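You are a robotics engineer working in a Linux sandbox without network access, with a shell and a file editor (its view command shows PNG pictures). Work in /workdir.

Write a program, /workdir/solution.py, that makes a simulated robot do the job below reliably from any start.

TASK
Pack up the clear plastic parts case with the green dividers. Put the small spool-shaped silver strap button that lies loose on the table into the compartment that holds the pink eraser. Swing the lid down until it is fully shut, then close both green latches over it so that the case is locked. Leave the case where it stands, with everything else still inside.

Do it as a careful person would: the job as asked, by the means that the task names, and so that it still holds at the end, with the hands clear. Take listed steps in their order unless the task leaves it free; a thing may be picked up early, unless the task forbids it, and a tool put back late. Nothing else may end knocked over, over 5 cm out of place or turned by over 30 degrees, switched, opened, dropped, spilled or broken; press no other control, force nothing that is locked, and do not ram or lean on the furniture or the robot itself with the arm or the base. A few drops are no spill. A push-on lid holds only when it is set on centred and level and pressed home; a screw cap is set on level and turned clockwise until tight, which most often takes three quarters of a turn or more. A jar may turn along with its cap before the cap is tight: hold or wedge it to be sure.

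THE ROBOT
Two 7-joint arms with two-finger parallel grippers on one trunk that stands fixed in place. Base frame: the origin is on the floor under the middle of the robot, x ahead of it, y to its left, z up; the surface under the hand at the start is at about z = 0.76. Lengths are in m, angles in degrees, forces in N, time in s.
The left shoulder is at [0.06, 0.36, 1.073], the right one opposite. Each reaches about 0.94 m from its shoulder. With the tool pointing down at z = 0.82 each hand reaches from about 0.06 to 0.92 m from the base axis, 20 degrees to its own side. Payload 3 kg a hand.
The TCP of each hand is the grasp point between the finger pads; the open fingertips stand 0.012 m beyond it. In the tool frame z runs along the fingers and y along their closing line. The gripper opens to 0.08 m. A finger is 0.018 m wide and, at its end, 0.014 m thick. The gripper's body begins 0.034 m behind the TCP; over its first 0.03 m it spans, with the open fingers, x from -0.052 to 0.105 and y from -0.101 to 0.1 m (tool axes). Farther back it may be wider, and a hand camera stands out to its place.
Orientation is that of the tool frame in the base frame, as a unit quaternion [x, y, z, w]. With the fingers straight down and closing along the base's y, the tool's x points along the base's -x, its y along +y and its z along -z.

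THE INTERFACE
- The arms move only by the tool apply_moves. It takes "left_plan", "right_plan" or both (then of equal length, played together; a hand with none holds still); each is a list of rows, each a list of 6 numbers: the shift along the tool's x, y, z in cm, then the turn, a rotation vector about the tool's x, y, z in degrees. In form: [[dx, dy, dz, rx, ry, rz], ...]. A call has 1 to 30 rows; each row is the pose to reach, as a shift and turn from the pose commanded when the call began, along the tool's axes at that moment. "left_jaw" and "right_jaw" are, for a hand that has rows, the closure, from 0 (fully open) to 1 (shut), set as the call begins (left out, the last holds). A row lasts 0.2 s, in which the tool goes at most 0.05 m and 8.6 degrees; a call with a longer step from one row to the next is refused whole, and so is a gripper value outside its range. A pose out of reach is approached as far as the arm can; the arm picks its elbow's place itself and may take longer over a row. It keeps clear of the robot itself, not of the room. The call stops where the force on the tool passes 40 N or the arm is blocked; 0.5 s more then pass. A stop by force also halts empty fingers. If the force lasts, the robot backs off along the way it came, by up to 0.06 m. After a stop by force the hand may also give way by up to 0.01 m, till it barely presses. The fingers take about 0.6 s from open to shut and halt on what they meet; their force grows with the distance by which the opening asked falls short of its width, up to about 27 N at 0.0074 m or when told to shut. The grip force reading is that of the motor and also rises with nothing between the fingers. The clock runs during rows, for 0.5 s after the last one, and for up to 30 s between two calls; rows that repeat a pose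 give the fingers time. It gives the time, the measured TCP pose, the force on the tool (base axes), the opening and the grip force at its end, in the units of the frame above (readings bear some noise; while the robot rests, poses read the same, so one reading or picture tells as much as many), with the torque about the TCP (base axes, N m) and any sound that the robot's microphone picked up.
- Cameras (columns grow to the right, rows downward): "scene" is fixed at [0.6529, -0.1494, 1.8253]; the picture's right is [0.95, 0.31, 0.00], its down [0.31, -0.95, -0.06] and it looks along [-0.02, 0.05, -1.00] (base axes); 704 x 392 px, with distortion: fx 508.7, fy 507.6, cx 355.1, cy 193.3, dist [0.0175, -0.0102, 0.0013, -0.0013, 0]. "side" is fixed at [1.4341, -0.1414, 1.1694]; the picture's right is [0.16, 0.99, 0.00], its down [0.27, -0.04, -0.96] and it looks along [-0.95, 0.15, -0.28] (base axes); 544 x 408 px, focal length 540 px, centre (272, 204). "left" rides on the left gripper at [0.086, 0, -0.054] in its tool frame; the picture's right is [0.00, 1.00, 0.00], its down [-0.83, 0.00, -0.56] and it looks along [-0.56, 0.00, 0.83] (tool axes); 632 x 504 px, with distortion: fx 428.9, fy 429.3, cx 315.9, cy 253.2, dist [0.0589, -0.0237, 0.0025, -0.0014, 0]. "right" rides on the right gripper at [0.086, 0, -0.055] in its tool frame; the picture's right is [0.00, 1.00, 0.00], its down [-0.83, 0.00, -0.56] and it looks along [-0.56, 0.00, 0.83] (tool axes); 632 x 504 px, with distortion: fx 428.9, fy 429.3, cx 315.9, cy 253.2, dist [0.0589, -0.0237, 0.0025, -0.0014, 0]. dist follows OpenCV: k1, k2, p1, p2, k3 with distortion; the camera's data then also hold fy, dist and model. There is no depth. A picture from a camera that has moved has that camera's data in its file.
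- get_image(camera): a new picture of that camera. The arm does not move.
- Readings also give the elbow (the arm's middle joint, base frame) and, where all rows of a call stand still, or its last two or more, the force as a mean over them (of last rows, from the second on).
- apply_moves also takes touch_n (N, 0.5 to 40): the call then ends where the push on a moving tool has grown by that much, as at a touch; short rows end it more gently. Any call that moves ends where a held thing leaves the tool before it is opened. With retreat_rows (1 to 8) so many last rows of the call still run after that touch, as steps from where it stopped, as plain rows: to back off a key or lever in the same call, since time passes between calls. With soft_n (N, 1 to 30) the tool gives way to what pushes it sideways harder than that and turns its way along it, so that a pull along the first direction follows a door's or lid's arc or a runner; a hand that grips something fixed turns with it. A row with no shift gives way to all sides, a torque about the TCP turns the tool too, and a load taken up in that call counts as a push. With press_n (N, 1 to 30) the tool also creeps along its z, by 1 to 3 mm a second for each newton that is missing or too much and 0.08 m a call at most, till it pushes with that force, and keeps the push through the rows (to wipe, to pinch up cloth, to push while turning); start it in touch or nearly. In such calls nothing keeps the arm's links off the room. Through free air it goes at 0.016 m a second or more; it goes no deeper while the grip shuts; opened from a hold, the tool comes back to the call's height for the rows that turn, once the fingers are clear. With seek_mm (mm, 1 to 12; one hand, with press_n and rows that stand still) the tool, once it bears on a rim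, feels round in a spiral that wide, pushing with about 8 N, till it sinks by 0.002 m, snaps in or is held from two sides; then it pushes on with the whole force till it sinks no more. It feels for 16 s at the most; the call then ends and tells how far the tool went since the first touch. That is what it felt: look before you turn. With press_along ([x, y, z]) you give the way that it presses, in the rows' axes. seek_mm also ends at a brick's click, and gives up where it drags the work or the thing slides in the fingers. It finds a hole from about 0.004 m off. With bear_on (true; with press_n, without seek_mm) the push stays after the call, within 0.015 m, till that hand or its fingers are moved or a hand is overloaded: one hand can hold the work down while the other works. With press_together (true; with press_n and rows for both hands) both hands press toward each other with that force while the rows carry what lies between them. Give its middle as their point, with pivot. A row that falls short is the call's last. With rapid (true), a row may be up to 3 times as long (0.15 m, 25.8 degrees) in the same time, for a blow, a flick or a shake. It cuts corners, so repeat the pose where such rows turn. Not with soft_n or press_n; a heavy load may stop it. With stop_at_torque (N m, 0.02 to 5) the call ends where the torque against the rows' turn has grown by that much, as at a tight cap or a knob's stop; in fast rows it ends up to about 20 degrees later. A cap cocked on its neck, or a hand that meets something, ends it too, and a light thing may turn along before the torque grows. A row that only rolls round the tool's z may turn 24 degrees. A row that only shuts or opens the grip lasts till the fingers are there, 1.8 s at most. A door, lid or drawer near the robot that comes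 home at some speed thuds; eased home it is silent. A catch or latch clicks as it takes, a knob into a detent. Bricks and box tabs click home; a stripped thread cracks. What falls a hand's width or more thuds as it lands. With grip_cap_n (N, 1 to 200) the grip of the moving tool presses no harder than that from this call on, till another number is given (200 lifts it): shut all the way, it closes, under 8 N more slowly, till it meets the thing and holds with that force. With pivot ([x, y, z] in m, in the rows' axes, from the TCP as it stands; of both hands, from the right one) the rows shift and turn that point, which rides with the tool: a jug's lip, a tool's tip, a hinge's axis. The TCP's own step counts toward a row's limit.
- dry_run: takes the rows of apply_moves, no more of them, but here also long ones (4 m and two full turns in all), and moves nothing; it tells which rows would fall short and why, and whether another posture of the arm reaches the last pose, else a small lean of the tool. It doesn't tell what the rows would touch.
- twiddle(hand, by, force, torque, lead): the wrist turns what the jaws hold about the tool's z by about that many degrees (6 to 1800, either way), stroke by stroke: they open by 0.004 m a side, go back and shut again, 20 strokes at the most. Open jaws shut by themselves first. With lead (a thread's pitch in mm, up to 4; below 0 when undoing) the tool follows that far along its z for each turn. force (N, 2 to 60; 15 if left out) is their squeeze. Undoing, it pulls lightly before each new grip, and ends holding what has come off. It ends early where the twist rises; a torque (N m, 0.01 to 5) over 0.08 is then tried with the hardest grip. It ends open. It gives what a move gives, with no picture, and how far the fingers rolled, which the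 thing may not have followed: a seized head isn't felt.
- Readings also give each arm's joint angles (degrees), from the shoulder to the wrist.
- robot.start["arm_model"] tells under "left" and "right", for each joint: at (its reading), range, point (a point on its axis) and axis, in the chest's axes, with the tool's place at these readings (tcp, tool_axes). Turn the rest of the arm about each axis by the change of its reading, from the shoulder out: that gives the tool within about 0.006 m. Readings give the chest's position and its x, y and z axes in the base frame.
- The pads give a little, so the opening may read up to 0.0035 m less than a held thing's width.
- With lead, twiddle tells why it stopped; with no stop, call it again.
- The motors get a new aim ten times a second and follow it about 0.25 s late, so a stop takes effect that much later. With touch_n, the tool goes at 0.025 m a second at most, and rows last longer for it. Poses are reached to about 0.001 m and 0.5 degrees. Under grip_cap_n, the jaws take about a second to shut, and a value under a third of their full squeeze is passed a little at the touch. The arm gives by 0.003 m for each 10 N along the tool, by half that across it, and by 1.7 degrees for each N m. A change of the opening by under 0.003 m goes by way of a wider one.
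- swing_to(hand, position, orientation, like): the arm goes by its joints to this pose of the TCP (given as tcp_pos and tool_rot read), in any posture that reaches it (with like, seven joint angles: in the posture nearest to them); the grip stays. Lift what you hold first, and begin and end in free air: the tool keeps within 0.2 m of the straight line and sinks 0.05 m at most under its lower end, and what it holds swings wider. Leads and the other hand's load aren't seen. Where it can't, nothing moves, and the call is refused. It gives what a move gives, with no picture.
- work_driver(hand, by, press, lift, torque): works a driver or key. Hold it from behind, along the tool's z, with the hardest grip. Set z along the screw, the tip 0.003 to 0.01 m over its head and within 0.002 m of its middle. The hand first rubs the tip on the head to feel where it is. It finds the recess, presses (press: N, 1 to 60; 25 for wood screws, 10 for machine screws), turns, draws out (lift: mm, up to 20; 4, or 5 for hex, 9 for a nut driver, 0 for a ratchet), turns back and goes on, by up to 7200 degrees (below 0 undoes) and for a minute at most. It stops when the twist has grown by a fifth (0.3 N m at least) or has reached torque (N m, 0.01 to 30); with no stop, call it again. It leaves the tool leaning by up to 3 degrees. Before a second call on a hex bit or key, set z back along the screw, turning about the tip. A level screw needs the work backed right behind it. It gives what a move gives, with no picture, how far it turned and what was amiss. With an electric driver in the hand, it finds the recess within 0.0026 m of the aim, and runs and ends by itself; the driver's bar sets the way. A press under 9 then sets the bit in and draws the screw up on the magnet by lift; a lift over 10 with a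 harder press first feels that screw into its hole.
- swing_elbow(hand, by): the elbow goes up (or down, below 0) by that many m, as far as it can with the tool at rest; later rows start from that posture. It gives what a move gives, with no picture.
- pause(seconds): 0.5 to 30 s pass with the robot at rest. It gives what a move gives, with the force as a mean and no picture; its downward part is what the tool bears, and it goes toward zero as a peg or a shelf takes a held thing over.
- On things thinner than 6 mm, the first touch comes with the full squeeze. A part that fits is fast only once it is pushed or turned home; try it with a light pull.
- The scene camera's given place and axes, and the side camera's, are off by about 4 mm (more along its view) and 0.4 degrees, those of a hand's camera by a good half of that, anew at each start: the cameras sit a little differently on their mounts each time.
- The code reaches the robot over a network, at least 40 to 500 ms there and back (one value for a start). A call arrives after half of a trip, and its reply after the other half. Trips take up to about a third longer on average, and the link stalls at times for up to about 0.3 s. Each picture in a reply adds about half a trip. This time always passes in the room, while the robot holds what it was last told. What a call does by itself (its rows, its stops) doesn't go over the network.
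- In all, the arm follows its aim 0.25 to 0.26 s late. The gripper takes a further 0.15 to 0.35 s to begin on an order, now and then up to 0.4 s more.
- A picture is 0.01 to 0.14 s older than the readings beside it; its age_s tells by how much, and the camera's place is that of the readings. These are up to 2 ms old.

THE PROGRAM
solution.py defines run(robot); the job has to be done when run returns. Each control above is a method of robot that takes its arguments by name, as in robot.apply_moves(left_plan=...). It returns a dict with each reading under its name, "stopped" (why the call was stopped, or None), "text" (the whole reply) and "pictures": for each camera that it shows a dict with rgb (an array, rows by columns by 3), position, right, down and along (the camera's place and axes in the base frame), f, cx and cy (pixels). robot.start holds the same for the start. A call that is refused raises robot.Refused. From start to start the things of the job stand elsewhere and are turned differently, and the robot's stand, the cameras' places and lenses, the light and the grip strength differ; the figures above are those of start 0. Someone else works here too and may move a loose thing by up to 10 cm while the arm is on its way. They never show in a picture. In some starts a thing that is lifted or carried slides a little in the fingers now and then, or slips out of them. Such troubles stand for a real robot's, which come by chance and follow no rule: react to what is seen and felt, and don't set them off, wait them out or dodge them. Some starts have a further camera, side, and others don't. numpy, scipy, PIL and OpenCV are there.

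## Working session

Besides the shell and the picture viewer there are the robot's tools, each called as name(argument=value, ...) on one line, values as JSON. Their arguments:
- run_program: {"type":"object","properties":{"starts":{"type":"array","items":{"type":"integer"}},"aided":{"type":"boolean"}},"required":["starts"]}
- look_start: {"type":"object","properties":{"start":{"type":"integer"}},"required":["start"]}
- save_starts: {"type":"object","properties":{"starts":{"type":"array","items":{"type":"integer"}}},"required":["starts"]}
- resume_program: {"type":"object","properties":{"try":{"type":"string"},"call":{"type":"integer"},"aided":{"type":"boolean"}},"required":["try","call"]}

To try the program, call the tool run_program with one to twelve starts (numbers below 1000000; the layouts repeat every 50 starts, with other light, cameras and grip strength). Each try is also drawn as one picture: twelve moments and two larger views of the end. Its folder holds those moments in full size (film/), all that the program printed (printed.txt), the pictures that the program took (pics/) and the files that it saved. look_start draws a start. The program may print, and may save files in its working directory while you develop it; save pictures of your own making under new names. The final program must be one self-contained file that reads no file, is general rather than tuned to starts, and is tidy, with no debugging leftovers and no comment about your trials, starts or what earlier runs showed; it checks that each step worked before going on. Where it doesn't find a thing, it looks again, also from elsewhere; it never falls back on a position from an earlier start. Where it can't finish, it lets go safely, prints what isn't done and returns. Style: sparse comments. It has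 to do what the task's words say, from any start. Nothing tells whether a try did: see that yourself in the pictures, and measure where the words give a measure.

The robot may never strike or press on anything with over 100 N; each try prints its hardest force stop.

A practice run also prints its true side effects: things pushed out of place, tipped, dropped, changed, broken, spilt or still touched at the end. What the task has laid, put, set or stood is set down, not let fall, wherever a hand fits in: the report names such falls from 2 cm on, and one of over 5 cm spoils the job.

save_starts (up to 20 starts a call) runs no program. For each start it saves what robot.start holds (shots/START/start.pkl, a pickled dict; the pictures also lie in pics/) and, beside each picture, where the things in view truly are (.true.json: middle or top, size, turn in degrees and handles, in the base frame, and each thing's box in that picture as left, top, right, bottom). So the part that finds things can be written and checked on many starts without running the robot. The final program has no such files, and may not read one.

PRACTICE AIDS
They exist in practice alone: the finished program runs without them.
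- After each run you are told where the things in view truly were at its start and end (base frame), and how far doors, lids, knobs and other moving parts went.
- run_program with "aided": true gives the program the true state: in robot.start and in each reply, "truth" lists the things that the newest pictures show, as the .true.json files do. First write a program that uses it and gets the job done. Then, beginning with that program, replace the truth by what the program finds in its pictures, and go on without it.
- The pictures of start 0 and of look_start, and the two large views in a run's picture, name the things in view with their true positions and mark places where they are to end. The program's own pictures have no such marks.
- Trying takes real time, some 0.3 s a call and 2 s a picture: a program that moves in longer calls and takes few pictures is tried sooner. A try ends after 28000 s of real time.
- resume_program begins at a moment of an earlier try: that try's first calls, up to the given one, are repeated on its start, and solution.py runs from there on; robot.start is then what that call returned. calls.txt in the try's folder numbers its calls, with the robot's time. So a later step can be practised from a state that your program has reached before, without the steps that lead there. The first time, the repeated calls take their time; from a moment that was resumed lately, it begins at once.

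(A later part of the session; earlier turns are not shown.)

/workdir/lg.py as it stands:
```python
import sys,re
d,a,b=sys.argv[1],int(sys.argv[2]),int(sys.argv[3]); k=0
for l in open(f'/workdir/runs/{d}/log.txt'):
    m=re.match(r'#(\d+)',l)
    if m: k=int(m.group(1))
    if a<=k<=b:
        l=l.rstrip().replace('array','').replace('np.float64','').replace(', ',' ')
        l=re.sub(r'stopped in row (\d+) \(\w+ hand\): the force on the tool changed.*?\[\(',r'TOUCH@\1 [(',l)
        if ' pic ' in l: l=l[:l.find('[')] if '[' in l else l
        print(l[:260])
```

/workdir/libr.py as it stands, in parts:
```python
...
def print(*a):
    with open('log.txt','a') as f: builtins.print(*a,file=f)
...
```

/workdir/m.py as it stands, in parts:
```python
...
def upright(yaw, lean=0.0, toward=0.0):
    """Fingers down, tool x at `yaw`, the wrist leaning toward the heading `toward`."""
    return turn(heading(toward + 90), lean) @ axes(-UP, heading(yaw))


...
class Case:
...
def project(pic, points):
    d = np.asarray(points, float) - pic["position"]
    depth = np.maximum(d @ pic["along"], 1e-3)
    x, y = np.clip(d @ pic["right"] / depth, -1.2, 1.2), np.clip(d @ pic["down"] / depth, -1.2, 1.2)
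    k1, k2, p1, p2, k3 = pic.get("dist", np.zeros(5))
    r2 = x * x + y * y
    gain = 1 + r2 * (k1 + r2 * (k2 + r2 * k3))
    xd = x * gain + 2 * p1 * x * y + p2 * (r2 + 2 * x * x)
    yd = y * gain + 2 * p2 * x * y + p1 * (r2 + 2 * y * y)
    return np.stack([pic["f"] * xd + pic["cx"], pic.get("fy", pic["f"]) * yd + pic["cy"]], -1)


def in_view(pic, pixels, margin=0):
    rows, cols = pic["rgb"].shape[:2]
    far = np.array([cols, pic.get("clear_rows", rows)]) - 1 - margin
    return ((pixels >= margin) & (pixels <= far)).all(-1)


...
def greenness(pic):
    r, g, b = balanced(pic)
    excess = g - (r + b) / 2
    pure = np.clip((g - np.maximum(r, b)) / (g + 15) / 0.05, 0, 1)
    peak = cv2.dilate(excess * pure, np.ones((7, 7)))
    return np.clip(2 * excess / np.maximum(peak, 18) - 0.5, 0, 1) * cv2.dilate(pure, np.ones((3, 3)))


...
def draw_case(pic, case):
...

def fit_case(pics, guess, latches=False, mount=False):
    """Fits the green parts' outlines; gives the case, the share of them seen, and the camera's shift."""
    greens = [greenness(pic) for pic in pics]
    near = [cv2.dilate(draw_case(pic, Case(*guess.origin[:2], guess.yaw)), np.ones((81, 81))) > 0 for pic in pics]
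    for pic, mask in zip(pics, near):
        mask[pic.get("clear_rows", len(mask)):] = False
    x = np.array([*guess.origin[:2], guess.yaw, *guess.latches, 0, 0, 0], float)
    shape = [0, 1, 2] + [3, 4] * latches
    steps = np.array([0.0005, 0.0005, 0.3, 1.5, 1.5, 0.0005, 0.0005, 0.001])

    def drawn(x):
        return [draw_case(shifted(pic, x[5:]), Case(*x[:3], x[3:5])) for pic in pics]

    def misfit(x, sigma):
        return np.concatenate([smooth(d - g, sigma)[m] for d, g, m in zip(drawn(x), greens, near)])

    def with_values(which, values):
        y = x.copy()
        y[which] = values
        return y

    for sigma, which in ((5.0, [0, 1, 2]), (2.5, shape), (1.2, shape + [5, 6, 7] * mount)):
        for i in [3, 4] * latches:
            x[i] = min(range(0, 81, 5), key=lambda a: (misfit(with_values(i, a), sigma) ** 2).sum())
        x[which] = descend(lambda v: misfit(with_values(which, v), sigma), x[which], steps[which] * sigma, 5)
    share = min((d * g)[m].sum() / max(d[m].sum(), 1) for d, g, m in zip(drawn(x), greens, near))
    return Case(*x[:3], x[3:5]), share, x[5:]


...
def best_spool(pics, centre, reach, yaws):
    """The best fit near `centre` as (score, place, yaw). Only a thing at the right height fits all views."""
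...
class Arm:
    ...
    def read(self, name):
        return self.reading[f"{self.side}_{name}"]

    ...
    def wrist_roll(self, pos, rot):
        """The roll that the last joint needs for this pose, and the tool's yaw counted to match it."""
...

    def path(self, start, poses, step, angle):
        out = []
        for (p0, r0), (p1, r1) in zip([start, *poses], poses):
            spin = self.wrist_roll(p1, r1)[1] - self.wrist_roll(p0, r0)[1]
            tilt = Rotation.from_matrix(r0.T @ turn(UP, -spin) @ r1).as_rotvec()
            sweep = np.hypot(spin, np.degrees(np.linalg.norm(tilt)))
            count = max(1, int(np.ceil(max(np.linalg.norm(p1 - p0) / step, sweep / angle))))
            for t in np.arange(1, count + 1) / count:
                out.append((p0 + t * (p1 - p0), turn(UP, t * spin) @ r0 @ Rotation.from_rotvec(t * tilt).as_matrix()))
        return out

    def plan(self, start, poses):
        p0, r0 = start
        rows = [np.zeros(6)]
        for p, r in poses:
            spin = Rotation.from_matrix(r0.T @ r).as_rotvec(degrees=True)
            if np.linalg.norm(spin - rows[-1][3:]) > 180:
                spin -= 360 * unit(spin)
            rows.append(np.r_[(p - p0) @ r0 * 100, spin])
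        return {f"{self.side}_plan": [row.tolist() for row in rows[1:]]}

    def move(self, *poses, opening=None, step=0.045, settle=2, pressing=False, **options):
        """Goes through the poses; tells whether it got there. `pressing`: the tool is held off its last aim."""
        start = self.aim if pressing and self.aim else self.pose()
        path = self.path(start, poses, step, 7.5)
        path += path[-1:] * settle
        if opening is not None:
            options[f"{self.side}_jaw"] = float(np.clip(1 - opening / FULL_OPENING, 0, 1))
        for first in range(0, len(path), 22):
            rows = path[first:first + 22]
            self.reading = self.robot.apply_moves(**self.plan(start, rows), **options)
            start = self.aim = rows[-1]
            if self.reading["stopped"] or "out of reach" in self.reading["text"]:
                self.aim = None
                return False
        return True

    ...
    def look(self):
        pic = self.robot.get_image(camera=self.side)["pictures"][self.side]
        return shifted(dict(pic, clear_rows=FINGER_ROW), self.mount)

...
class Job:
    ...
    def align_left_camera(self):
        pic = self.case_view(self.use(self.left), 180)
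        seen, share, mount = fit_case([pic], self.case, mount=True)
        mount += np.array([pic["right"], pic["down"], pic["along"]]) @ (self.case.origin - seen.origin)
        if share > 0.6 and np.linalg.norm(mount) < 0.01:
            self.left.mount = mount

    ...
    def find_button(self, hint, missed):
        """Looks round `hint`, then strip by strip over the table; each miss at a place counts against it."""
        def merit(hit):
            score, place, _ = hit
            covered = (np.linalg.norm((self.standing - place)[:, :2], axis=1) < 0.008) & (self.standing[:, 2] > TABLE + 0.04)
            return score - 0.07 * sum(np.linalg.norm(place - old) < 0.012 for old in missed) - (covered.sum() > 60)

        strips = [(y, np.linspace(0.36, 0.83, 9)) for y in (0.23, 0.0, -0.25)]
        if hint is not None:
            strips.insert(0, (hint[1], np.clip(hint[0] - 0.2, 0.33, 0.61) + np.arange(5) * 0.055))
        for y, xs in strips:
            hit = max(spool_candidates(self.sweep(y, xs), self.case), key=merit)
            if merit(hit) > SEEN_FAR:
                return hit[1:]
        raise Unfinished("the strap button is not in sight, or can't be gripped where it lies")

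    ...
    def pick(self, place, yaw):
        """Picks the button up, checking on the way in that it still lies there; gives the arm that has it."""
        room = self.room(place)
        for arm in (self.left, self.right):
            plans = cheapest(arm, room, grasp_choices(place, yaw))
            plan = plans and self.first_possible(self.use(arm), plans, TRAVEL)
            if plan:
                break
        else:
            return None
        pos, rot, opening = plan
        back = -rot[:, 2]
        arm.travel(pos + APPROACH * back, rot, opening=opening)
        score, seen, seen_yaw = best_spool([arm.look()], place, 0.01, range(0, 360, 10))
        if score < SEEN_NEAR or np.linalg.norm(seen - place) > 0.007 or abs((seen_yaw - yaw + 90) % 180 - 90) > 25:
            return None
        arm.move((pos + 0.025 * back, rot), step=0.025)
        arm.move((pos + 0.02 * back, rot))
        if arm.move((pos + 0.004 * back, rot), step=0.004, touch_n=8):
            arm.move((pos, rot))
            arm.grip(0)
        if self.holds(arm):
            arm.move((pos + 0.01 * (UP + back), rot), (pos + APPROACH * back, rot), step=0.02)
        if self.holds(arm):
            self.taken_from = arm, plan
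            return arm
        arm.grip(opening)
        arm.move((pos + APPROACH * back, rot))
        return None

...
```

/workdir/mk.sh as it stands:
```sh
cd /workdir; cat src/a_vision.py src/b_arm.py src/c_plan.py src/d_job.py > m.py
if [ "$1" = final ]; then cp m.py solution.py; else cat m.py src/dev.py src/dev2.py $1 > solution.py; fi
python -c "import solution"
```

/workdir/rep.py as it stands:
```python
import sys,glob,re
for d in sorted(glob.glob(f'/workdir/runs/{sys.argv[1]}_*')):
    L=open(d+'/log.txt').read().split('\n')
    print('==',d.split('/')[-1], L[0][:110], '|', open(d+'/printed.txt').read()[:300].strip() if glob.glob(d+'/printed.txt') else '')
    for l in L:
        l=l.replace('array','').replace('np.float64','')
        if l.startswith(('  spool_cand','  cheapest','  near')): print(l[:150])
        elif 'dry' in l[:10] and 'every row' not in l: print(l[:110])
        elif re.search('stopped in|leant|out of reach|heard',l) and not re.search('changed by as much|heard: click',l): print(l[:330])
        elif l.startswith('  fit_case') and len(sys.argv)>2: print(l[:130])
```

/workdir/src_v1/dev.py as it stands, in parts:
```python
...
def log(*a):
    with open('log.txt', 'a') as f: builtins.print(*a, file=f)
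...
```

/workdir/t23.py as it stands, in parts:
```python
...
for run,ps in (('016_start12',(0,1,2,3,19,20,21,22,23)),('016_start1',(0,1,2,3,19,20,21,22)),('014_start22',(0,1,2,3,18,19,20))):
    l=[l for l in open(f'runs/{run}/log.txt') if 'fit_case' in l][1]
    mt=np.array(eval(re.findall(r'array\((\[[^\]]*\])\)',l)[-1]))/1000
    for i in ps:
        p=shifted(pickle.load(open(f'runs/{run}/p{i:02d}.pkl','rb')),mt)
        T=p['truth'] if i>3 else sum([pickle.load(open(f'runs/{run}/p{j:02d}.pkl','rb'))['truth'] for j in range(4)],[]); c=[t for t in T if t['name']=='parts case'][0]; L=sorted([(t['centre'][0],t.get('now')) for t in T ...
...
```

run_program(starts=[48,0,12,1], aided=true)

```text
start 48: the program ran to its end; ended at 221 s after 105 calls; force stops 0; side effects: none; picture: runs/018_start48/film.png
truly, at the start (base frame, m): strap button middle [0.889, 0.204, 0.768], turned -13.0 degrees; parts case middle [0.66, -0.216, 0.777], turned 176.0 degrees; parts case lid middle [0.655, -0.299, 0.857], turned to 100.0 degrees (shut 0.0, open 115.0); green latch middle [0.744, -0.131, 0.776], turned to 80.0 degrees (shut 0.0, open 80.0); green latch middle [0.581, -0.121, 0.776], turned to 80.0 degrees (shut 0.0, open 80.0); tuner power key middle [0.429, -0.349, 0.843], slid to -0.0 (shut 0.0, open 0.002); clip-on tuner middle [0.432, -0.365, 0.825], turned 176.0 degrees; b string tuning key middle [0.508, -0.319, 0.82], turned to -0.0 degrees (shut 0.0, open 360.0); g string tuning key middle [0.471, -0.316, 0.811], turned to -0.0 degrees (shut 0.0, open 360.0); high e string tuning key middle [0.545, -0.321, 0.828], turned to -0.0 degrees (shut 0.0, open 360.0); spray cap middle [0.526, -0.051, 0.876], turned 180.0 degrees; spare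 neck tuning key middle [0.519, 0.341, 0.843], turned to 0.0 degrees (shut 0.0, open 360.0); a string tuning key middle [0.501, -0.429, 0.82], turned to 0.0 degrees (shut 0.0, open 360.0); spray button middle [0.526, -0.051, 0.877], slid to -0.0 (shut 0.0, open 0.004); d string tuning key middle [0.464, -0.427, 0.811], turned to 0.0 degrees (shut 0.0, open 360.0); low e string tuning key middle [0.538, -0.432, 0.828], turned to 0.0 degrees (shut 0.0, open 360.0)
truly, at the end (base frame, m): strap button middle [0.608, -0.201, 0.771], turned -161.0 degrees; parts case middle [0.664, -0.211, 0.777], turned 176.0 degrees; parts case lid middle [0.664, -0.21, 0.801], turned to -0.0 degrees (shut 0.0, open 115.0); green latch middle [0.747, -0.152, 0.793], turned to -0.0 degrees (shut 0.0, open 80.0); green latch middle [0.585, -0.14, 0.793], turned to -0.0 degrees (shut 0.0, open 80.0); spare neck tuning key middle [0.448, 0.428, 0.837], turned to -0.0 degrees (shut 0.0, open 360.0); spare neck tuning key middle [0.483, 0.441, 0.843], turned to -0.0 degrees (shut 0.0, open 360.0); tuner power key middle [0.429, -0.349, 0.843], slid to -0.0 (shut 0.0, open 0.002); spare neck tuning key middle [0.413, 0.416, 0.831], turned to -0.0 degrees (shut 0.0, open 360.0); clip-on tuner middle [0.432, -0.365, 0.825], turned 176.0 degrees; spare neck tuning key middle [0.484, 0.328, 0.837], turned to 0.0 degrees (shut 0.0, open 360.0); spare neck tuning key middle [0.519, 0.341, 0.843], turned to 0.0 degrees (shut 0.0, open 360.0); a string tuning key middle [0.501, -0.429, 0.82], turned to -0.0 degrees (shut 0.0, open 360.0); d string tuning key middle [0.464, -0.427, 0.811], turned to -0.0 degrees (shut 0.0, open 360.0); spare neck tuning key middle [0.449, 0.315, 0.831], turned to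 0.0 degrees (shut 0.0, open 360.0); low e string tuning key middle [0.538, -0.432, 0.828], turned to -0.0 degrees (shut 0.0, open 360.0)
truly, parts that move: parts case lid turns from 0 (shut) to 115 (open) degrees: 100 at the start, -0 to 100 on the way, -0 at the end; green latch turns from 0 (shut) to 80 (open) degrees: 80 at the start, 80 to 80 on the way, 80 at the end; green latch turns from 0 (shut) to 80 (open) degrees: 80 at the start, 80 to 80 on the way, 80 at the end; tuner power key slides from 0 (shut) to 2 (open) mm: -0 at the start, -0 to -0 on the way, -0 at the end; b string tuning key turns from 0 (shut) to 360 (open) degrees: -0 at the start, -0 to -0 on the way, -0 at the end; g string tuning key turns from 0 (shut) to 360 (open) degrees: -0 at the start, -0 to -0 on the way, -0 at the end; high e string tuning key turns from 0 (shut) to 360 (open) degrees: -0 at the start, -0 to -0 on the way, -0 at the end; spare neck tuning key turns from 0 (shut) to 360 (open) degrees: 0 at the start, 0 to 0 on the way, 0 at the end

start 0: the program ran to its end; ended at 207 s after 97 calls; force stops 0; side effects: none; picture: runs/018_start0/film.png
truly, at the start (base frame, m): strap button middle [0.853, 0.21, 0.767], turned 20.0 degrees; parts case middle [0.66, -0.216, 0.777], turned 176.0 degrees; parts case lid middle [0.655, -0.299, 0.857], turned to 100.0 degrees (shut 0.0, open 115.0); green latch middle [0.744, -0.131, 0.776], turned to 80.0 degrees (shut 0.0, open 80.0); green latch middle [0.581, -0.121, 0.776], turned to 80.0 degrees (shut 0.0, open 80.0); spray cap middle [0.526, -0.051, 0.876], turned 180.0 degrees; spray button middle [0.526, -0.051, 0.877], slid to -0.0 (shut 0.0, open 0.004); bridge pin middle [0.631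, 0.183, 0.765], turned -124.0 degrees; bridge pin middle [0.624, 0.199, 0.765], turned -130.0 degrees; bridge pin middle [0.61, 0.208, 0.765], turned -144.0 degrees; sheet of plastic film middle [0.632, 0.201, 0.76], its own corners [[0.636, 0.261, 0.76], [0.572, 0.205, 0.761], [0.629, 0.141, 0.76], [0.692, 0.198, 0.761]], 100% lying open; tuner power key middle [0.429, -0.349, 0.843], slid to -0.0 (shut 0.0, open 0.002); spare neck tuning key middle [0.519, 0.341, 0.843], turned to 0.0 degrees (shut 0.0, open 360.0); pebble middle [0.756, 0.095, 0.766], turned -172.0 degrees; clip-on tuner middle [0.432, -0.365, 0.825], turned 176.0 degrees; spare neck tuning key middle [0.484, 0.328, 0.837], turned to 0.0 degrees (shut 0.0, open 360.0)
truly, at the end (base frame, m): strap button middle [0.598, -0.203, 0.771], turned -94.0 degrees; parts case middle [0.663, -0.213, 0.777], turned 177.0 degrees; parts case lid middle [0.663, -0.212, 0.801], turned to -0.0 degrees (shut 0.0, open 115.0); green latch middle [0.746, -0.153, 0.793], turned to -0.0 degrees (shut 0.0, open 80.0); green latch middle [0.583, -0.143, 0.793], turned to -0.0 degrees (shut 0.0, open 80.0); tuner power key middle [0.429, -0.349, 0.843], slid to -0.0 (shut 0.0, open 0.002); clip-on tuner middle [0.432, -0.365, 0.825], turned 176.0 degrees; spare neck tuning key middle [0.484, 0.328, 0.837], turned to 0.0 degrees (shut 0.0, open 360.0); spare neck tuning key middle [0.519, 0.341, 0.843], turned to 0.0 degrees (shut 0.0, open 360.0); a string tuning key middle [0.501, -0.429, 0.82], turned to -0.0 degrees (shut 0.0, open 360.0); d string tuning key middle [0.464, -0.427, 0.811], turned to -0.0 degrees (shut 0.0, open 360.0); spare neck tuning key middle [0.449, 0.315, 0.831], turned to 0.0 degrees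 (shut 0.0, open 360.0); low e string tuning key middle [0.538, -0.432, 0.828], turned to -0.0 degrees (shut 0.0, open 360.0); b string tuning key middle [0.508, -0.319, 0.82], turned to -0.0 degrees (shut 0.0, open 360.0); g string tuning key middle [0.471, -0.316, 0.811], turned to -0.0 degrees (shut 0.0, open 360.0); high e string tuning key middle [0.545, -0.321, 0.828], turned to -0.0 degrees (shut 0.0, open 360.0)
truly, parts that move: parts case lid turns from 0 (shut) to 115 (open) degrees: 100 at the start, -0 to 100 on the way, -0 at the end; green latch turns from 0 (shut) to 80 (open) degrees: 80 at the start, 74.3 to 80 on the way, 74.3 at the end; green latch turns from 0 (shut) to 80 (open) degrees: 80 at the start, 80 to 80 on the way, 80 at the end; spray button slides from 0 (shut) to 4 (open) mm: -0 at the start, -0 to -0 on the way, -0 at the end; tuner power key slides from 0 (shut) to 2 (open) mm: -0 at the start, -0 to -0 on the way, -0 at the end; spare neck tuning key turns from 0 (shut) to 360 (open) degrees: 0 at the start, 0 to 0 on the way, 0 at the end; spare neck tuning key turns from 0 (shut) to 360 (open) degrees: 0 at the start, 0 to 0 on the way, 0 at the end; spare neck tuning key turns from 0 (shut) to 360 (open) degrees: 0 at the start, 0 to 0 on the way, 0 at the end

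start 12: the program ran to its end; ended at 186 s after 98 calls; force stops 0; side effects: none; picture: runs/018_start12/film.png
truly, at the start (base frame, m): strap button middle [0.568, 0.278, 0.767], turned -9.0 degrees; parts case middle [0.71, -0.216, 0.777], turned 176.0 degrees; parts case lid middle [0.705, -0.299, 0.857], turned to 100.0 degrees (shut 0.0, open 115.0); green latch middle [0.794, -0.131, 0.776], turned to 80.0 degrees (shut 0.0, open 80.0); green latch middle [0.631, -0.121, 0.776], turned to 80.0 degrees (shut 0.0, open 80.0); tuner power key middle [0.479, -0.349, 0.843], slid to -0.0 (shut 0.0, open 0.002); clip-on tuner middle [0.482, -0.365, 0.825], turned 176.0 degrees; low e string tuning key middle [0.588, -0.431, 0.828], turned to 0.0 degrees (shut 0.0, open 360.0); a string tuning key middle [0.551, -0.429, 0.82], turned to 0.0 degrees (shut 0.0, open 360.0); d string tuning key middle [0.514, -0.426, 0.811], turned to 0.0 degrees (shut 0.0, open 360.0); high e string tuning key middle [0.595, -0.321, 0.828], turned to -0.0 degrees (shut 0.0, open 360.0); b string tuning key middle [0.559, -0.318, 0.82], turned to -0.0 degrees (shut 0.0, open 360.0); g string tuning key middle [0.522, -0.316, 0.811], turned to -0.0 degrees (shut 0.0, open 360.0); spray cap middle [0.576, -0.05, 0.876], turned -180.0 degrees; spray button middle [0.576, -0.05, 0.877], slid to -0.0 (shut 0.0, open 0.004); neck rest middle [0.686, -0.382, 0.808], turned 176.0 degrees
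truly, at the end (base frame, m): strap button middle [0.652, -0.214, 0.771], turned -2.0 degrees; parts case middle [0.71, -0.213, 0.777], turned 176.0 degrees; parts case lid middle [0.71, -0.213, 0.801], turned to -0.0 degrees (shut 0.0, open 115.0); green latch middle [0.792, -0.154, 0.793], turned to -0.0 degrees (shut 0.0, open 80.0); green latch middle [0.629, -0.143, 0.793], turned to -0.0 degrees (shut 0.0, open 80.0); tuner power key middle [0.479, -0.349, 0.843], slid to -0.0 (shut 0.0, open 0.002); spare neck tuning key middle [0.462, 0.416, 0.831], turned to -0.0 degrees (shut 0.0, open 360.0); spare neck tuning key middle [0.498, 0.429, 0.837], turned to -0.0 degrees (shut 0.0, open 360.0); clip-on tuner middle [0.482, -0.365, 0.825], turned 176.0 degrees; spare neck tuning key middle [0.533, 0.441, 0.843], turned to -0.0 degrees (shut 0.0, open 360.0); spare neck tuning key middle [0.499, 0.315, 0.831], turned to 0.0 degrees (shut 0.0, open 360.0); spare neck tuning key middle [0.534, 0.328, 0.837], turned to 0.0 degrees (shut 0.0, open 360.0); d string tuning key middle [0.514, -0.426, 0.811], turned to -0.0 degrees (shut 0.0, open 360.0); spare neck tuning key middle [0.569, 0.341, 0.843], turned to 0.0 degrees (shut 0.0, open 360.0); a string tuning key middle [0.551, -0.429, 0.82], turned to -0.0 degrees (shut 0.0, open 360.0); low e string tuning key middle [0.588, -0.431, 0.828], turned to -0.0 degrees (shut 0.0, open 360.0)
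truly, parts that move: parts case lid turns from 0 (shut) to 115 (open) degrees: 100 at the start, -0 to 100 on the way, -0 at the end; green latch turns from 0 (shut) to 80 (open) degrees: 80 at the start, 80 to 80 on the way, 80 at the end; green latch turns from 0 (shut) to 80 (open) degrees: 80 at the start, 80 to 80 on the way, 80 at the end; tuner power key slides from 0 (shut) to 2 (open) mm: -0 at the start, -0 to -0 on the way, -0 at the end; low e string tuning key turns from 0 (shut) to 360 (open) degrees: 0 at the start, 0 to 0 on the way, -0 at the end; a string tuning key turns from 0 (shut) to 360 (open) degrees: 0 at the start, 0 to 0 on the way, -0 at the end; d string tuning key turns from 0 (shut) to 360 (open) degrees: 0 at the start, 0 to 0 on the way, -0 at the end; high e string tuning key turns from 0 (shut) to 360 (open) degrees: -0 at the start, -0 to -0 on the way, -0 at the end

start 1: the program ran to its end; ended at 206 s after 98 calls; force stops 0; side effects: none; picture: runs/018_start1/film.png
truly, at the start (base frame, m): strap button middle [0.84, 0.221, 0.768], turned -89.0 degrees; parts case middle [0.71, -0.216, 0.777], turned 176.0 degrees; parts case lid middle [0.705, -0.299, 0.857], turned to 100.0 degrees (shut 0.0, open 115.0); green latch middle [0.794, -0.131, 0.776], turned to 80.0 degrees (shut 0.0, open 80.0); green latch middle [0.631, -0.121, 0.776], turned to 80.0 degrees (shut 0.0, open 80.0); spray cap middle [0.576, -0.05, 0.876], turned -180.0 degrees; spray button middle [0.576, -0.05, 0.877], slid to -0.0 (shut 0.0, open 0.004); tuner power key middle [0.479, -0.349, 0.843], slid to -0.0 (shut 0.0, open 0.002); clip-on tuner middle [0.482, -0.365, 0.825], turned 176.0 degrees; high e string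 tuning key middle [0.595, -0.321, 0.828], turned to -0.0 degrees (shut 0.0, open 360.0); spare neck tuning key middle [0.499, 0.315, 0.831], turned to 0.0 degrees (shut 0.0, open 360.0); spare neck tuning key middle [0.534, 0.328, 0.837], turned to 0.0 degrees (shut 0.0, open 360.0); b string tuning key middle [0.559, -0.318, 0.82], turned to -0.0 degrees (shut 0.0, open 360.0); low e string tuning key middle [0.588, -0.431, 0.828], turned to 0.0 degrees (shut 0.0, open 360.0); spare neck tuning key middle [0.569, 0.341, 0.843], turned to 0.0 degrees (shut 0.0, open 360.0); a string tuning key middle [0.551, -0.429, 0.82], turned to 0.0 degrees (shut 0.0, open 360.0)
truly, at the end (base frame, m): strap button middle [0.644, -0.21, 0.771], turned 86.0 degrees; parts case middle [0.713, -0.213, 0.777], turned 176.0 degrees; parts case lid middle [0.713, -0.213, 0.801], turned to -0.0 degrees (shut 0.0, open 115.0); green latch middle [0.795, -0.153, 0.793], turned to -0.0 degrees (shut 0.0, open 80.0); green latch middle [0.632, -0.143, 0.793], turned to -0.0 degrees (shut 0.0, open 80.0); tuner power key middle [0.479, -0.349, 0.843], slid to -0.0 (shut 0.0, open 0.002); spare neck tuning key middle [0.462, 0.416, 0.831], turned to -0.0 degrees (shut 0.0, open 360.0); spare neck tuning key middle [0.498, 0.429, 0.837], turned to -0.0 degrees (shut 0.0, open 360.0); clip-on tuner middle [0.482, -0.365, 0.825], turned 176.0 degrees; spare neck tuning key middle [0.533, 0.441, 0.843], turned to -0.0 degrees (shut 0.0, open 360.0); spare neck tuning key middle [0.499, 0.315, 0.831], turned to 0.0 degrees (shut 0.0, open 360.0); spare neck tuning key middle [0.534, 0.328, 0.837], turned to 0.0 degrees (shut 0.0, open 360.0); d string tuning key middle [0.514, -0.426, 0.811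], turned to 0.0 degrees (shut 0.0, open 360.0); spare neck tuning key middle [0.569, 0.341, 0.843], turned to 0.0 degrees (shut 0.0, open 360.0); a string tuning key middle [0.551, -0.429, 0.82], turned to 0.0 degrees (shut 0.0, open 360.0); low e string tuning key middle [0.588, -0.431, 0.828], turned to 0.0 degrees (shut 0.0, open 360.0)
truly, parts that move: parts case lid turns from 0 (shut) to 115 (open) degrees: 100 at the start, -0 to 100 on the way, -0 at the end; green latch turns from 0 (shut) to 80 (open) degrees: 80 at the start, 80 to 80 on the way, 80 at the end; green latch turns from 0 (shut) to 80 (open) degrees: 80 at the start, 80 to 80 on the way, 80 at the end; spray button slides from 0 (shut) to 4 (open) mm: -0 at the start, -0 to -0 on the way, -0 at the end; tuner power key slides from 0 (shut) to 2 (open) mm: -0 at the start, -0 to -0 on the way, -0 at the end; high e string tuning key turns from 0 (shut) to 360 (open) degrees: -0 at the start, -0 to -0 on the way, -0 at the end; spare neck tuning key turns from 0 (shut) to 360 (open) degrees: 0 at the start, 0 to 0 on the way, 0 at the end; spare neck tuning key turns from 0 (shut) to 360 (open) degrees: 0 at the start, 0 to 0 on the way, 0 at the end
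```

```bash
cd /workdir; python rep.py 018 | cut -c1-200 | head -60
```

```text
== 018_start0 truth [(0.853, 0.21, 0.767, 20.0), (0.66, -0.216, 176.0), 100.0, 80.0, 80.0] | 
  spool_candidates 22.3s [(0.56, ([0.8519, 0.2106]), 20.0), (0.56, ([0.8519, 0.2108]), 20.0), (0.3, ([0.7172, 0.3913]), 110.0), (0.29, ([0.9481, 0.101
  cheapest 1.5s (77, (([0.8526, 0.2118, 0.7752]), ([ 0.1545,  0.2676, -0.9511]), ([-0.4755, -0.8236, -0.309 ]), (0.041)))
  near 0.52 [0.8505 0.2092 0.7675] 20.0
  cheapest 8.7s (785, (([ 0.5942, -0.2121,  0.7777]), ([-0.0056, -0.087 , -0.9962]), ([ 0.0642,  0.9941, -0.0872]), 0.023))
  near 0.67 [ 0.5963 -0.206   0.7715] 270.0
== 018_start1 truth [(0.84, 0.221, 0.768, -89.0), (0.71, -0.216, 176.0), 100.0, 80.0, 80.0] | 
  spool_candidates 23.2s [(0.56, ([0.8379, 0.2211]), 270.0), (0.33, ([0.7576, 0.3873]), 270.0), (0.31, ([0.3754, 0.3691]), 230.0), (0.31, ([0.9782, 0.
  cheapest 1.0s (59, (([0.8375, 0.2218, 0.7761]), ([ 0.0523,  0.2076, -0.9768]), ([-0.    , -0.9781, -0.2079]), (0.029)))
  near 0.44 [0.8393 0.2176 0.7675] 100.0
  cheapest 6.5s (461, (([ 0.6432, -0.2129,  0.7789]), ([-0.0154, -0.2584, -0.9659]), ([ 0.0575,  0.9642, -0.2588]), 0.023))
  near 0.71 [ 0.6433 -0.2109  0.7715] 90.0
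== 018_start12 truth [(0.568, 0.278, 0.767, -9.0), (0.71, -0.216, 176.0), 100.0, 80.0, 80.0] | 
  spool_candidates 21.9s [(0.56, ([0.5687, 0.2769]), 350.0), (0.56, ([0.5692, 0.2776]), 350.0), (0.33, ([0.399 , 0.1562]), 190.0), (0.3, ([0.3997, 0.1
  cheapest 2.6s (135, (([0.5685, 0.2757, 0.776 ]), ([ 0.1021,  0.5789, -0.809 ]), ([0.1405, 0.7967, 0.5878]), (0.038)))
  near 0.68 [0.5687 0.279  0.7675] 350.0
  cheapest 5.8s (362, (([ 0.651 , -0.2126,  0.7808]), ([ 0.0761, -0.1781, -0.9811]), ([ 0.0621,  0.9828, -0.1736]), 0.03))
  near 0.66 [ 0.6494 -0.2124  0.7715] 0.0
== 018_start48 truth [(0.889, 0.204, 0.768, -13.0), (0.66, -0.216, 176.0), 100.0, 80.0, 80.0] | 
  spool_candidates 23.1s [(0.62, ([0.8895, 0.205 ]), 350.0), (0.61, ([0.8895, 0.2045]), 350.0), (0.3, ([ 0.8701, -0.0287]), 190.0), (0.3, ([0.7688, 0.
  cheapest 1.1s (11, (([0.8872, 0.2024, 0.7773]), ([ 0.4782,  0.4696, -0.7421]), ([0.5693, 0.4777, 0.6691]), (0.041)))
#33 dry left hand would fall short: row 1, 2, 3, 4, 5, 6 (row 1: the arm is stretched; short by 0.009 m and 18
#34 dry left hand would fall short: row 1, 2, 3, 4, 5 (row 1: the arm is stretched; short by 0.008 m and 17.0 
#35 dry left hand would fall short: row 1, 2, 3, 4, 5 (row 1: the arm is stretched; short by 0.007 m and 15.0 
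#36 dry left hand would fall short: row 1, 2, 3, 4, 5 (row 1: the arm is stretched; short by 0.009 m and 18.0 
#37 dry left hand would fall short: row 1, 2, 3, 4, 5 (row 1: the arm is stretched; short by 0.009 m and 17.0 
#38 dry left hand would fall short: row 1, 2, 3, 4 (row 1: the arm is stretched; short by 0.007 m and 17.0 deg
#39 dry left hand would fall short: row 1, 2, 3, 4 (row 1: the arm is stretched; short by 0.007 m and 14.0 deg
#40 dry left hand would fall short: row 1, 2, 3, 4, 5 (row 1: the arm is stretched; short by 0.008 m and 19.0 
  near 0.46 [0.886  0.2001 0.7675] 330.0
  cheapest 9.7s (639, (([ 0.6019, -0.2124,  0.7803]), ([ 0.0813, -0.0924, -0.9924]), ([ 0.0655,  0.994 , -0.0872]), 0.033))
  near 0.72 [ 0.6038 -0.2047  0.7715] 200.0
```

```bash
cd /workdir; cat > t25.py <<'E'
from m import *
import pickle,re
for run in ('018_start48','018_start0','018_start1','018_start12'):
    L=[l for l in open(f'runs/{run}/log.txt')]
    B=np.array(eval(L[0][6:])[0][:3]) if len(eval(L[0][6:])[0])==4 else None; B[2]=0.7675
    print(run,[l.strip()[14:].replace('array','').replace('np.float64','') for l in L if 'fit_case' in l][2])
    for i in range(5,15):
        p=pickle.load(open(f'runs/{run}/p{i:02d}.pkl','rb')); px=project(p,B)
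        if not in_view(p,px,25): continue
        s,q,y=best_spool([p],B,0.01,range(0,360,10)); e=project(p,q)-px; d=(B-p['position'])@p['along']
        print('  ',i,px.round(),f'd={d:.3f} s={s:.2f}','err px',e.round(1),'mm',(e*d/0.429).round(1),'world',((q-B)*1000)[:2].round(1))
E
python t25.py
```

```text
018_start48 (([ 0.6611, -0.2164]), (-3.53), ([80., 80.]), 0.97, ([-1.6,  0.5, -1.9]))
   10 [263. 338.] d=0.445 s=0.63 err px [ 2. -0.] mm [ 2.1 -0. ] world [0.  2.1]
   11 [322. 293.] d=0.408 s=0.66 err px [ 1.5 -0.6] mm [ 1.4 -0.5] world [-0.7  1.4]
   12 [252. 241.] d=0.375 s=0.64 err px [2.5 0.7] mm [2.2 0.6] world [0.7 2.1]
   13 [320. 190.] d=0.350 s=0.60 err px [2.6 0.8] mm [2.1 0.6] world [0.7 2.1]
   14 [311. 184.] d=0.192 s=0.46 err px [ 1.4 -5.7] mm [ 0.6 -2.6] world [-3.5 -2.8]
018_start0 (([ 0.6625, -0.2183]), (-3.51), ([80., 80.]), 0.97, ([-1.8,  4.8,  0.3]))
   10 [266. 310.] d=0.423 s=0.59 err px [ 1.  -4.3] mm [ 1.  -4.3] world [-5.6  1.4]
   11 [327. 261.] d=0.391 s=0.58 err px [ 0.1 -5.1] mm [ 0.1 -4.6] world [-5.6  0. ]
   12 [253. 212.] d=0.355 s=0.57 err px [ 0.5 -4.5] mm [ 0.4 -3.7] world [-4.2  0.7]
   13 [329. 143.] d=0.331 s=0.53 err px [ 1.  -5.4] mm [ 0.8 -4.1] world [-4.2  0.7]
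   14 [317. 195.] d=0.187 s=0.55 err px [ 3.7 -9.7] mm [ 1.6 -4.2] world [-4.2 -4.2]
018_start1 (([ 0.7147, -0.2138]), (-3.4), ([80., 80.]), 0.97, ([ 2.7,  2.4, -2.4]))
   10 [276. 303.] d=0.414 s=0.61 err px [ 0.7 -1.1] mm [ 0.6 -1.1] world [-1.4  0.7]
   11 [342. 251.] d=0.380 s=0.57 err px [-0.8  0. ] mm [-0.7  0. ] world [ 0.  -0.7]
   12 [267. 191.] d=0.348 s=0.64 err px [0.1 0.8] mm [0.  0.6] world [0.7 0. ]
   13 [346. 134.] d=0.321 s=0.51 err px [-1.   1.9] mm [-0.8  1.4] world [ 1.4 -0.7]
   14 [317. 190.] d=0.191 s=0.45 err px [-1.6  1.2] mm [-0.7  0.5] world [0.7 0.7]
018_start12 (([ 0.7061, -0.2163]), (-3.59), ([80., 80.]), 0.97, ([ -2. ,  -2.2, -12.5]))
   5 [392. 315.] d=0.429 s=0.77 err px [-1.1 -2.6] mm [-1.1 -2.6] world [-3.5 -1.4]
   6 [335. 272.] d=0.391 s=0.80 err px [ 0.8 -1.9] mm [ 0.8 -1.7] world [-2.1  0.7]
   7 [409. 214.] d=0.361 s=0.79 err px [-1.6 -0.7] mm [-1.3 -0.6] world [-0.7 -1.4]
   8 [336. 149.] d=0.326 s=0.81 err px [0.9 0.9] mm [0.7 0.7] world [0.7 0.7]
   9 [431.  62.] d=0.295 s=0.69 err px [-3.6  3.4] mm [-2.5  2.3] world [ 2.1 -2.1]
   14 [316. 196.] d=0.194 s=0.69 err px [ 1.3 -1.8] mm [ 0.6 -0.8] world [0.7 0.7]
```

```bash
cd /workdir; python lg.py 018_start12 10 14; cat > t26.py <<'E'
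from m import *
import pickle
rows=[]
for run,x in (('018_start12',0.71),('018_start1',0.71),('018_start0',0.66)):
    p=pickle.load(open(f'runs/{run}/p04.pkl','rb')); case=Case(x,-0.216,-3.57); g=greenness(p); d=draw_case(p,case)
    print(p['position'],p.get('age_s'))
    sl=np.s_[:370,150:450]; rows.append(np.vstack([p['rgb'][sl][...,::-1],(np.dstack([0*g,g,d])[sl]*255).astype(np.uint8)]))
cv2.imwrite('o.png',cv2.resize(np.hstack(rows),None,fx=1.3,fy=1.3,interpolation=cv2.INTER_CUBIC))
E
python t26.py
```

```text
#10 pic p03 right 
  fit_case 1.1s (([ 0.71   -0.2159]) (-3.62) ([80. 80.]) 0.95 ([ 1.6 -0.2  1. ]))
#11 r t=21.7 n=22 p=[0.4502 -0.3985 1.092] z=[0.01 0.  ] q7=-29.3 F=[0.0 -0.3 0.2] op=0.0801 g=0.2 [(0.568 0.278 0.767 -9.0) (0.71 -0.216 176.0) 100.0 80.0 80.0]
#12 r t=23.1 n=4 p=[0.4208 -0.4206 1.0999] z=[ 0.01 -0.  ] q7=-20.5 F=[-0.7 -0.1 0.3] op=0.0801 g=0.0 [(0.568 0.278 0.767 -9.0) (0.71 -0.216 176.0) 100.0 80.0 80.0]
#13 l t=26.9 n=16 p=[0.6268 -0.1604 1.0265] z=[-0. -0.] q7=42.1 F=[-0.4 -0.2 0.6] op=0.0801 g=0.2 [(0.568 0.278 0.767 -9.0) (0.71 -0.216 176.0) 100.0 80.0 80.0]
#14 pic p04 left 
  fit_case 0.3s (([ 0.7061 -0.2163]) (-3.59) ([80. 80.]) 0.97 ([ -2.   -2.2 -12.5]))
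[ 0.5422 -0.1538  1.0802] 0.031
[ 0.5401 -0.1593  1.0842] 0.033
[ 0.5019 -0.1713  1.0839] 0.036
```

View /workdir/o.png

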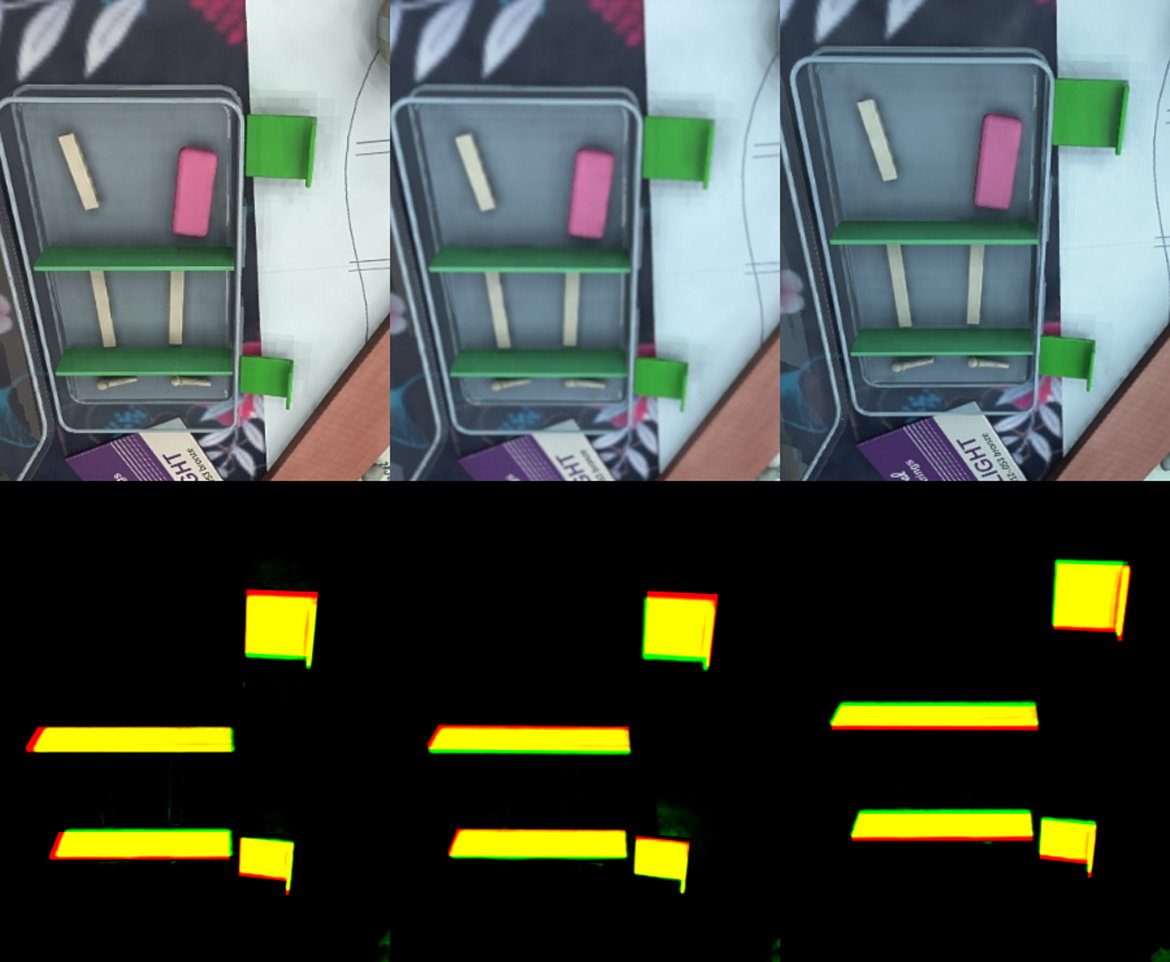

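```bash
cd /workdir; python - <<'E'
s=open('src/b_arm.py').read()
i=s.index("    def path("); j=s.index("    def plan(")
s=s[:i]+'''    def path(self, start, poses, step, angle):
        """Short steps through the poses; lean and yaw change evenly, within the last joint's range."""
        def numbers(pos, rot):
            yaw = self.wrist_roll(pos, rot)[1]
            return np.r_[pos, Rotation.from_matrix(rot @ upright(yaw).T).as_rotvec(degrees=True), yaw]

        stations, out = [numbers(*pose) for pose in (start, *poses)], []
        for a, b in zip(stations, stations[1:]):
            sweep = np.hypot(b[6] - a[6], np.linalg.norm(b[3:6] - a[3:6]))
            count = max(1, int(np.ceil(max(np.linalg.norm(b[:3] - a[:3]) / step, sweep / angle))))
            out += [(x[:3], Rotation.from_rotvec(x[3:6], degrees=True).as_matrix() @ upright(x[6]))
                    for x in np.linspace(a, b, count + 1)[1:]]
        return out

'''+s[j:]
s=s.replace("path = self.path(start, poses, step, 7.5)","path = self.path(start, poses, step, 7)")
open('src/b_arm.py','w').write(s)
s=open('src/d_job.py').read()
s=s.replace("np.linalg.norm(mount) < 0.01:","np.linalg.norm(mount) < 0.025:")
s=s.replace("best_spool([arm.look()], place, 0.01, range(0, 360, 10))","best_spool([arm.look()], place, 0.012, range(0, 360, 10))").replace("np.linalg.norm(seen - place) > 0.007","np.linalg.norm(seen - place) > 0.009")
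s=s.replace("        arm.move((pos + 0.025 * back, rot), step=0.025)\n","        pos = pos + (seen - place) / 2\n        arm.move((pos + 0.025 * back, rot), step=0.025)\n")
s=s.replace("np.linspace(0.36, 0.83, 9)","np.linspace(0.36, 0.81, 9)").replace("0.33, 0.61)","0.33, 0.59)")
open('src/d_job.py','w').write(s)
E
sh mk.sh; cat > t27.py <<'E'
from m import *
import pickle,types
arm=Arm(types.SimpleNamespace(start=pickle.load(open('shots/0/start.pkl','rb'))),'left'); rng=np.random.default_rng(0); worst=[0,0]
for _ in range(300):
    P=[(np.array([0.65,0.1,0.9])+rng.uniform(-.1,.1,3),upright(rng.uniform(0,360),rng.uniform(0,44),rng.uniform(0,360))) for _ in range(2)]
    path=arm.path(P[0],P[1:],0.045,7); assert np.allclose(path[-1][1],P[1][1],atol=1e-6)
    R=[P[0][1]]+[r for _,r in path]
    worst[0]=max(worst[0],max(np.degrees(Rotation.from_matrix(a.T@b).magnitude()) for a,b in zip(R,R[1:])))
    rows=np.array([[0]*6]+arm.plan(P[0],path[:22])['left_plan']); worst[1]=max(worst[1],np.linalg.norm(np.diff(rows[:,3:],axis=0),axis=1).max())
print(worst)
E
python t27.py
```

```text
[np.float64(9.779267603971473), np.float64(10.659355215402124)]
```

```bash
cd /workdir; sed -i 's/sweep = np.hypot(b\[6\] - a\[6\], np.linalg.norm(b\[3:6\] - a\[3:6\]))/sweep = abs(b[6] - a[6]) + np.linalg.norm(b[3:6] - a[3:6])/; s/self.path(start, poses, step, 7)/self.path(start, poses, step, 7.5)/' src/b_arm.py; sh mk.sh; sed -i 's/0.045,7)/0.045,7.5)/' t27.py; python t27.py
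```

```text
[np.float64(7.48142106359469), np.float64(7.489799632957012)]
```

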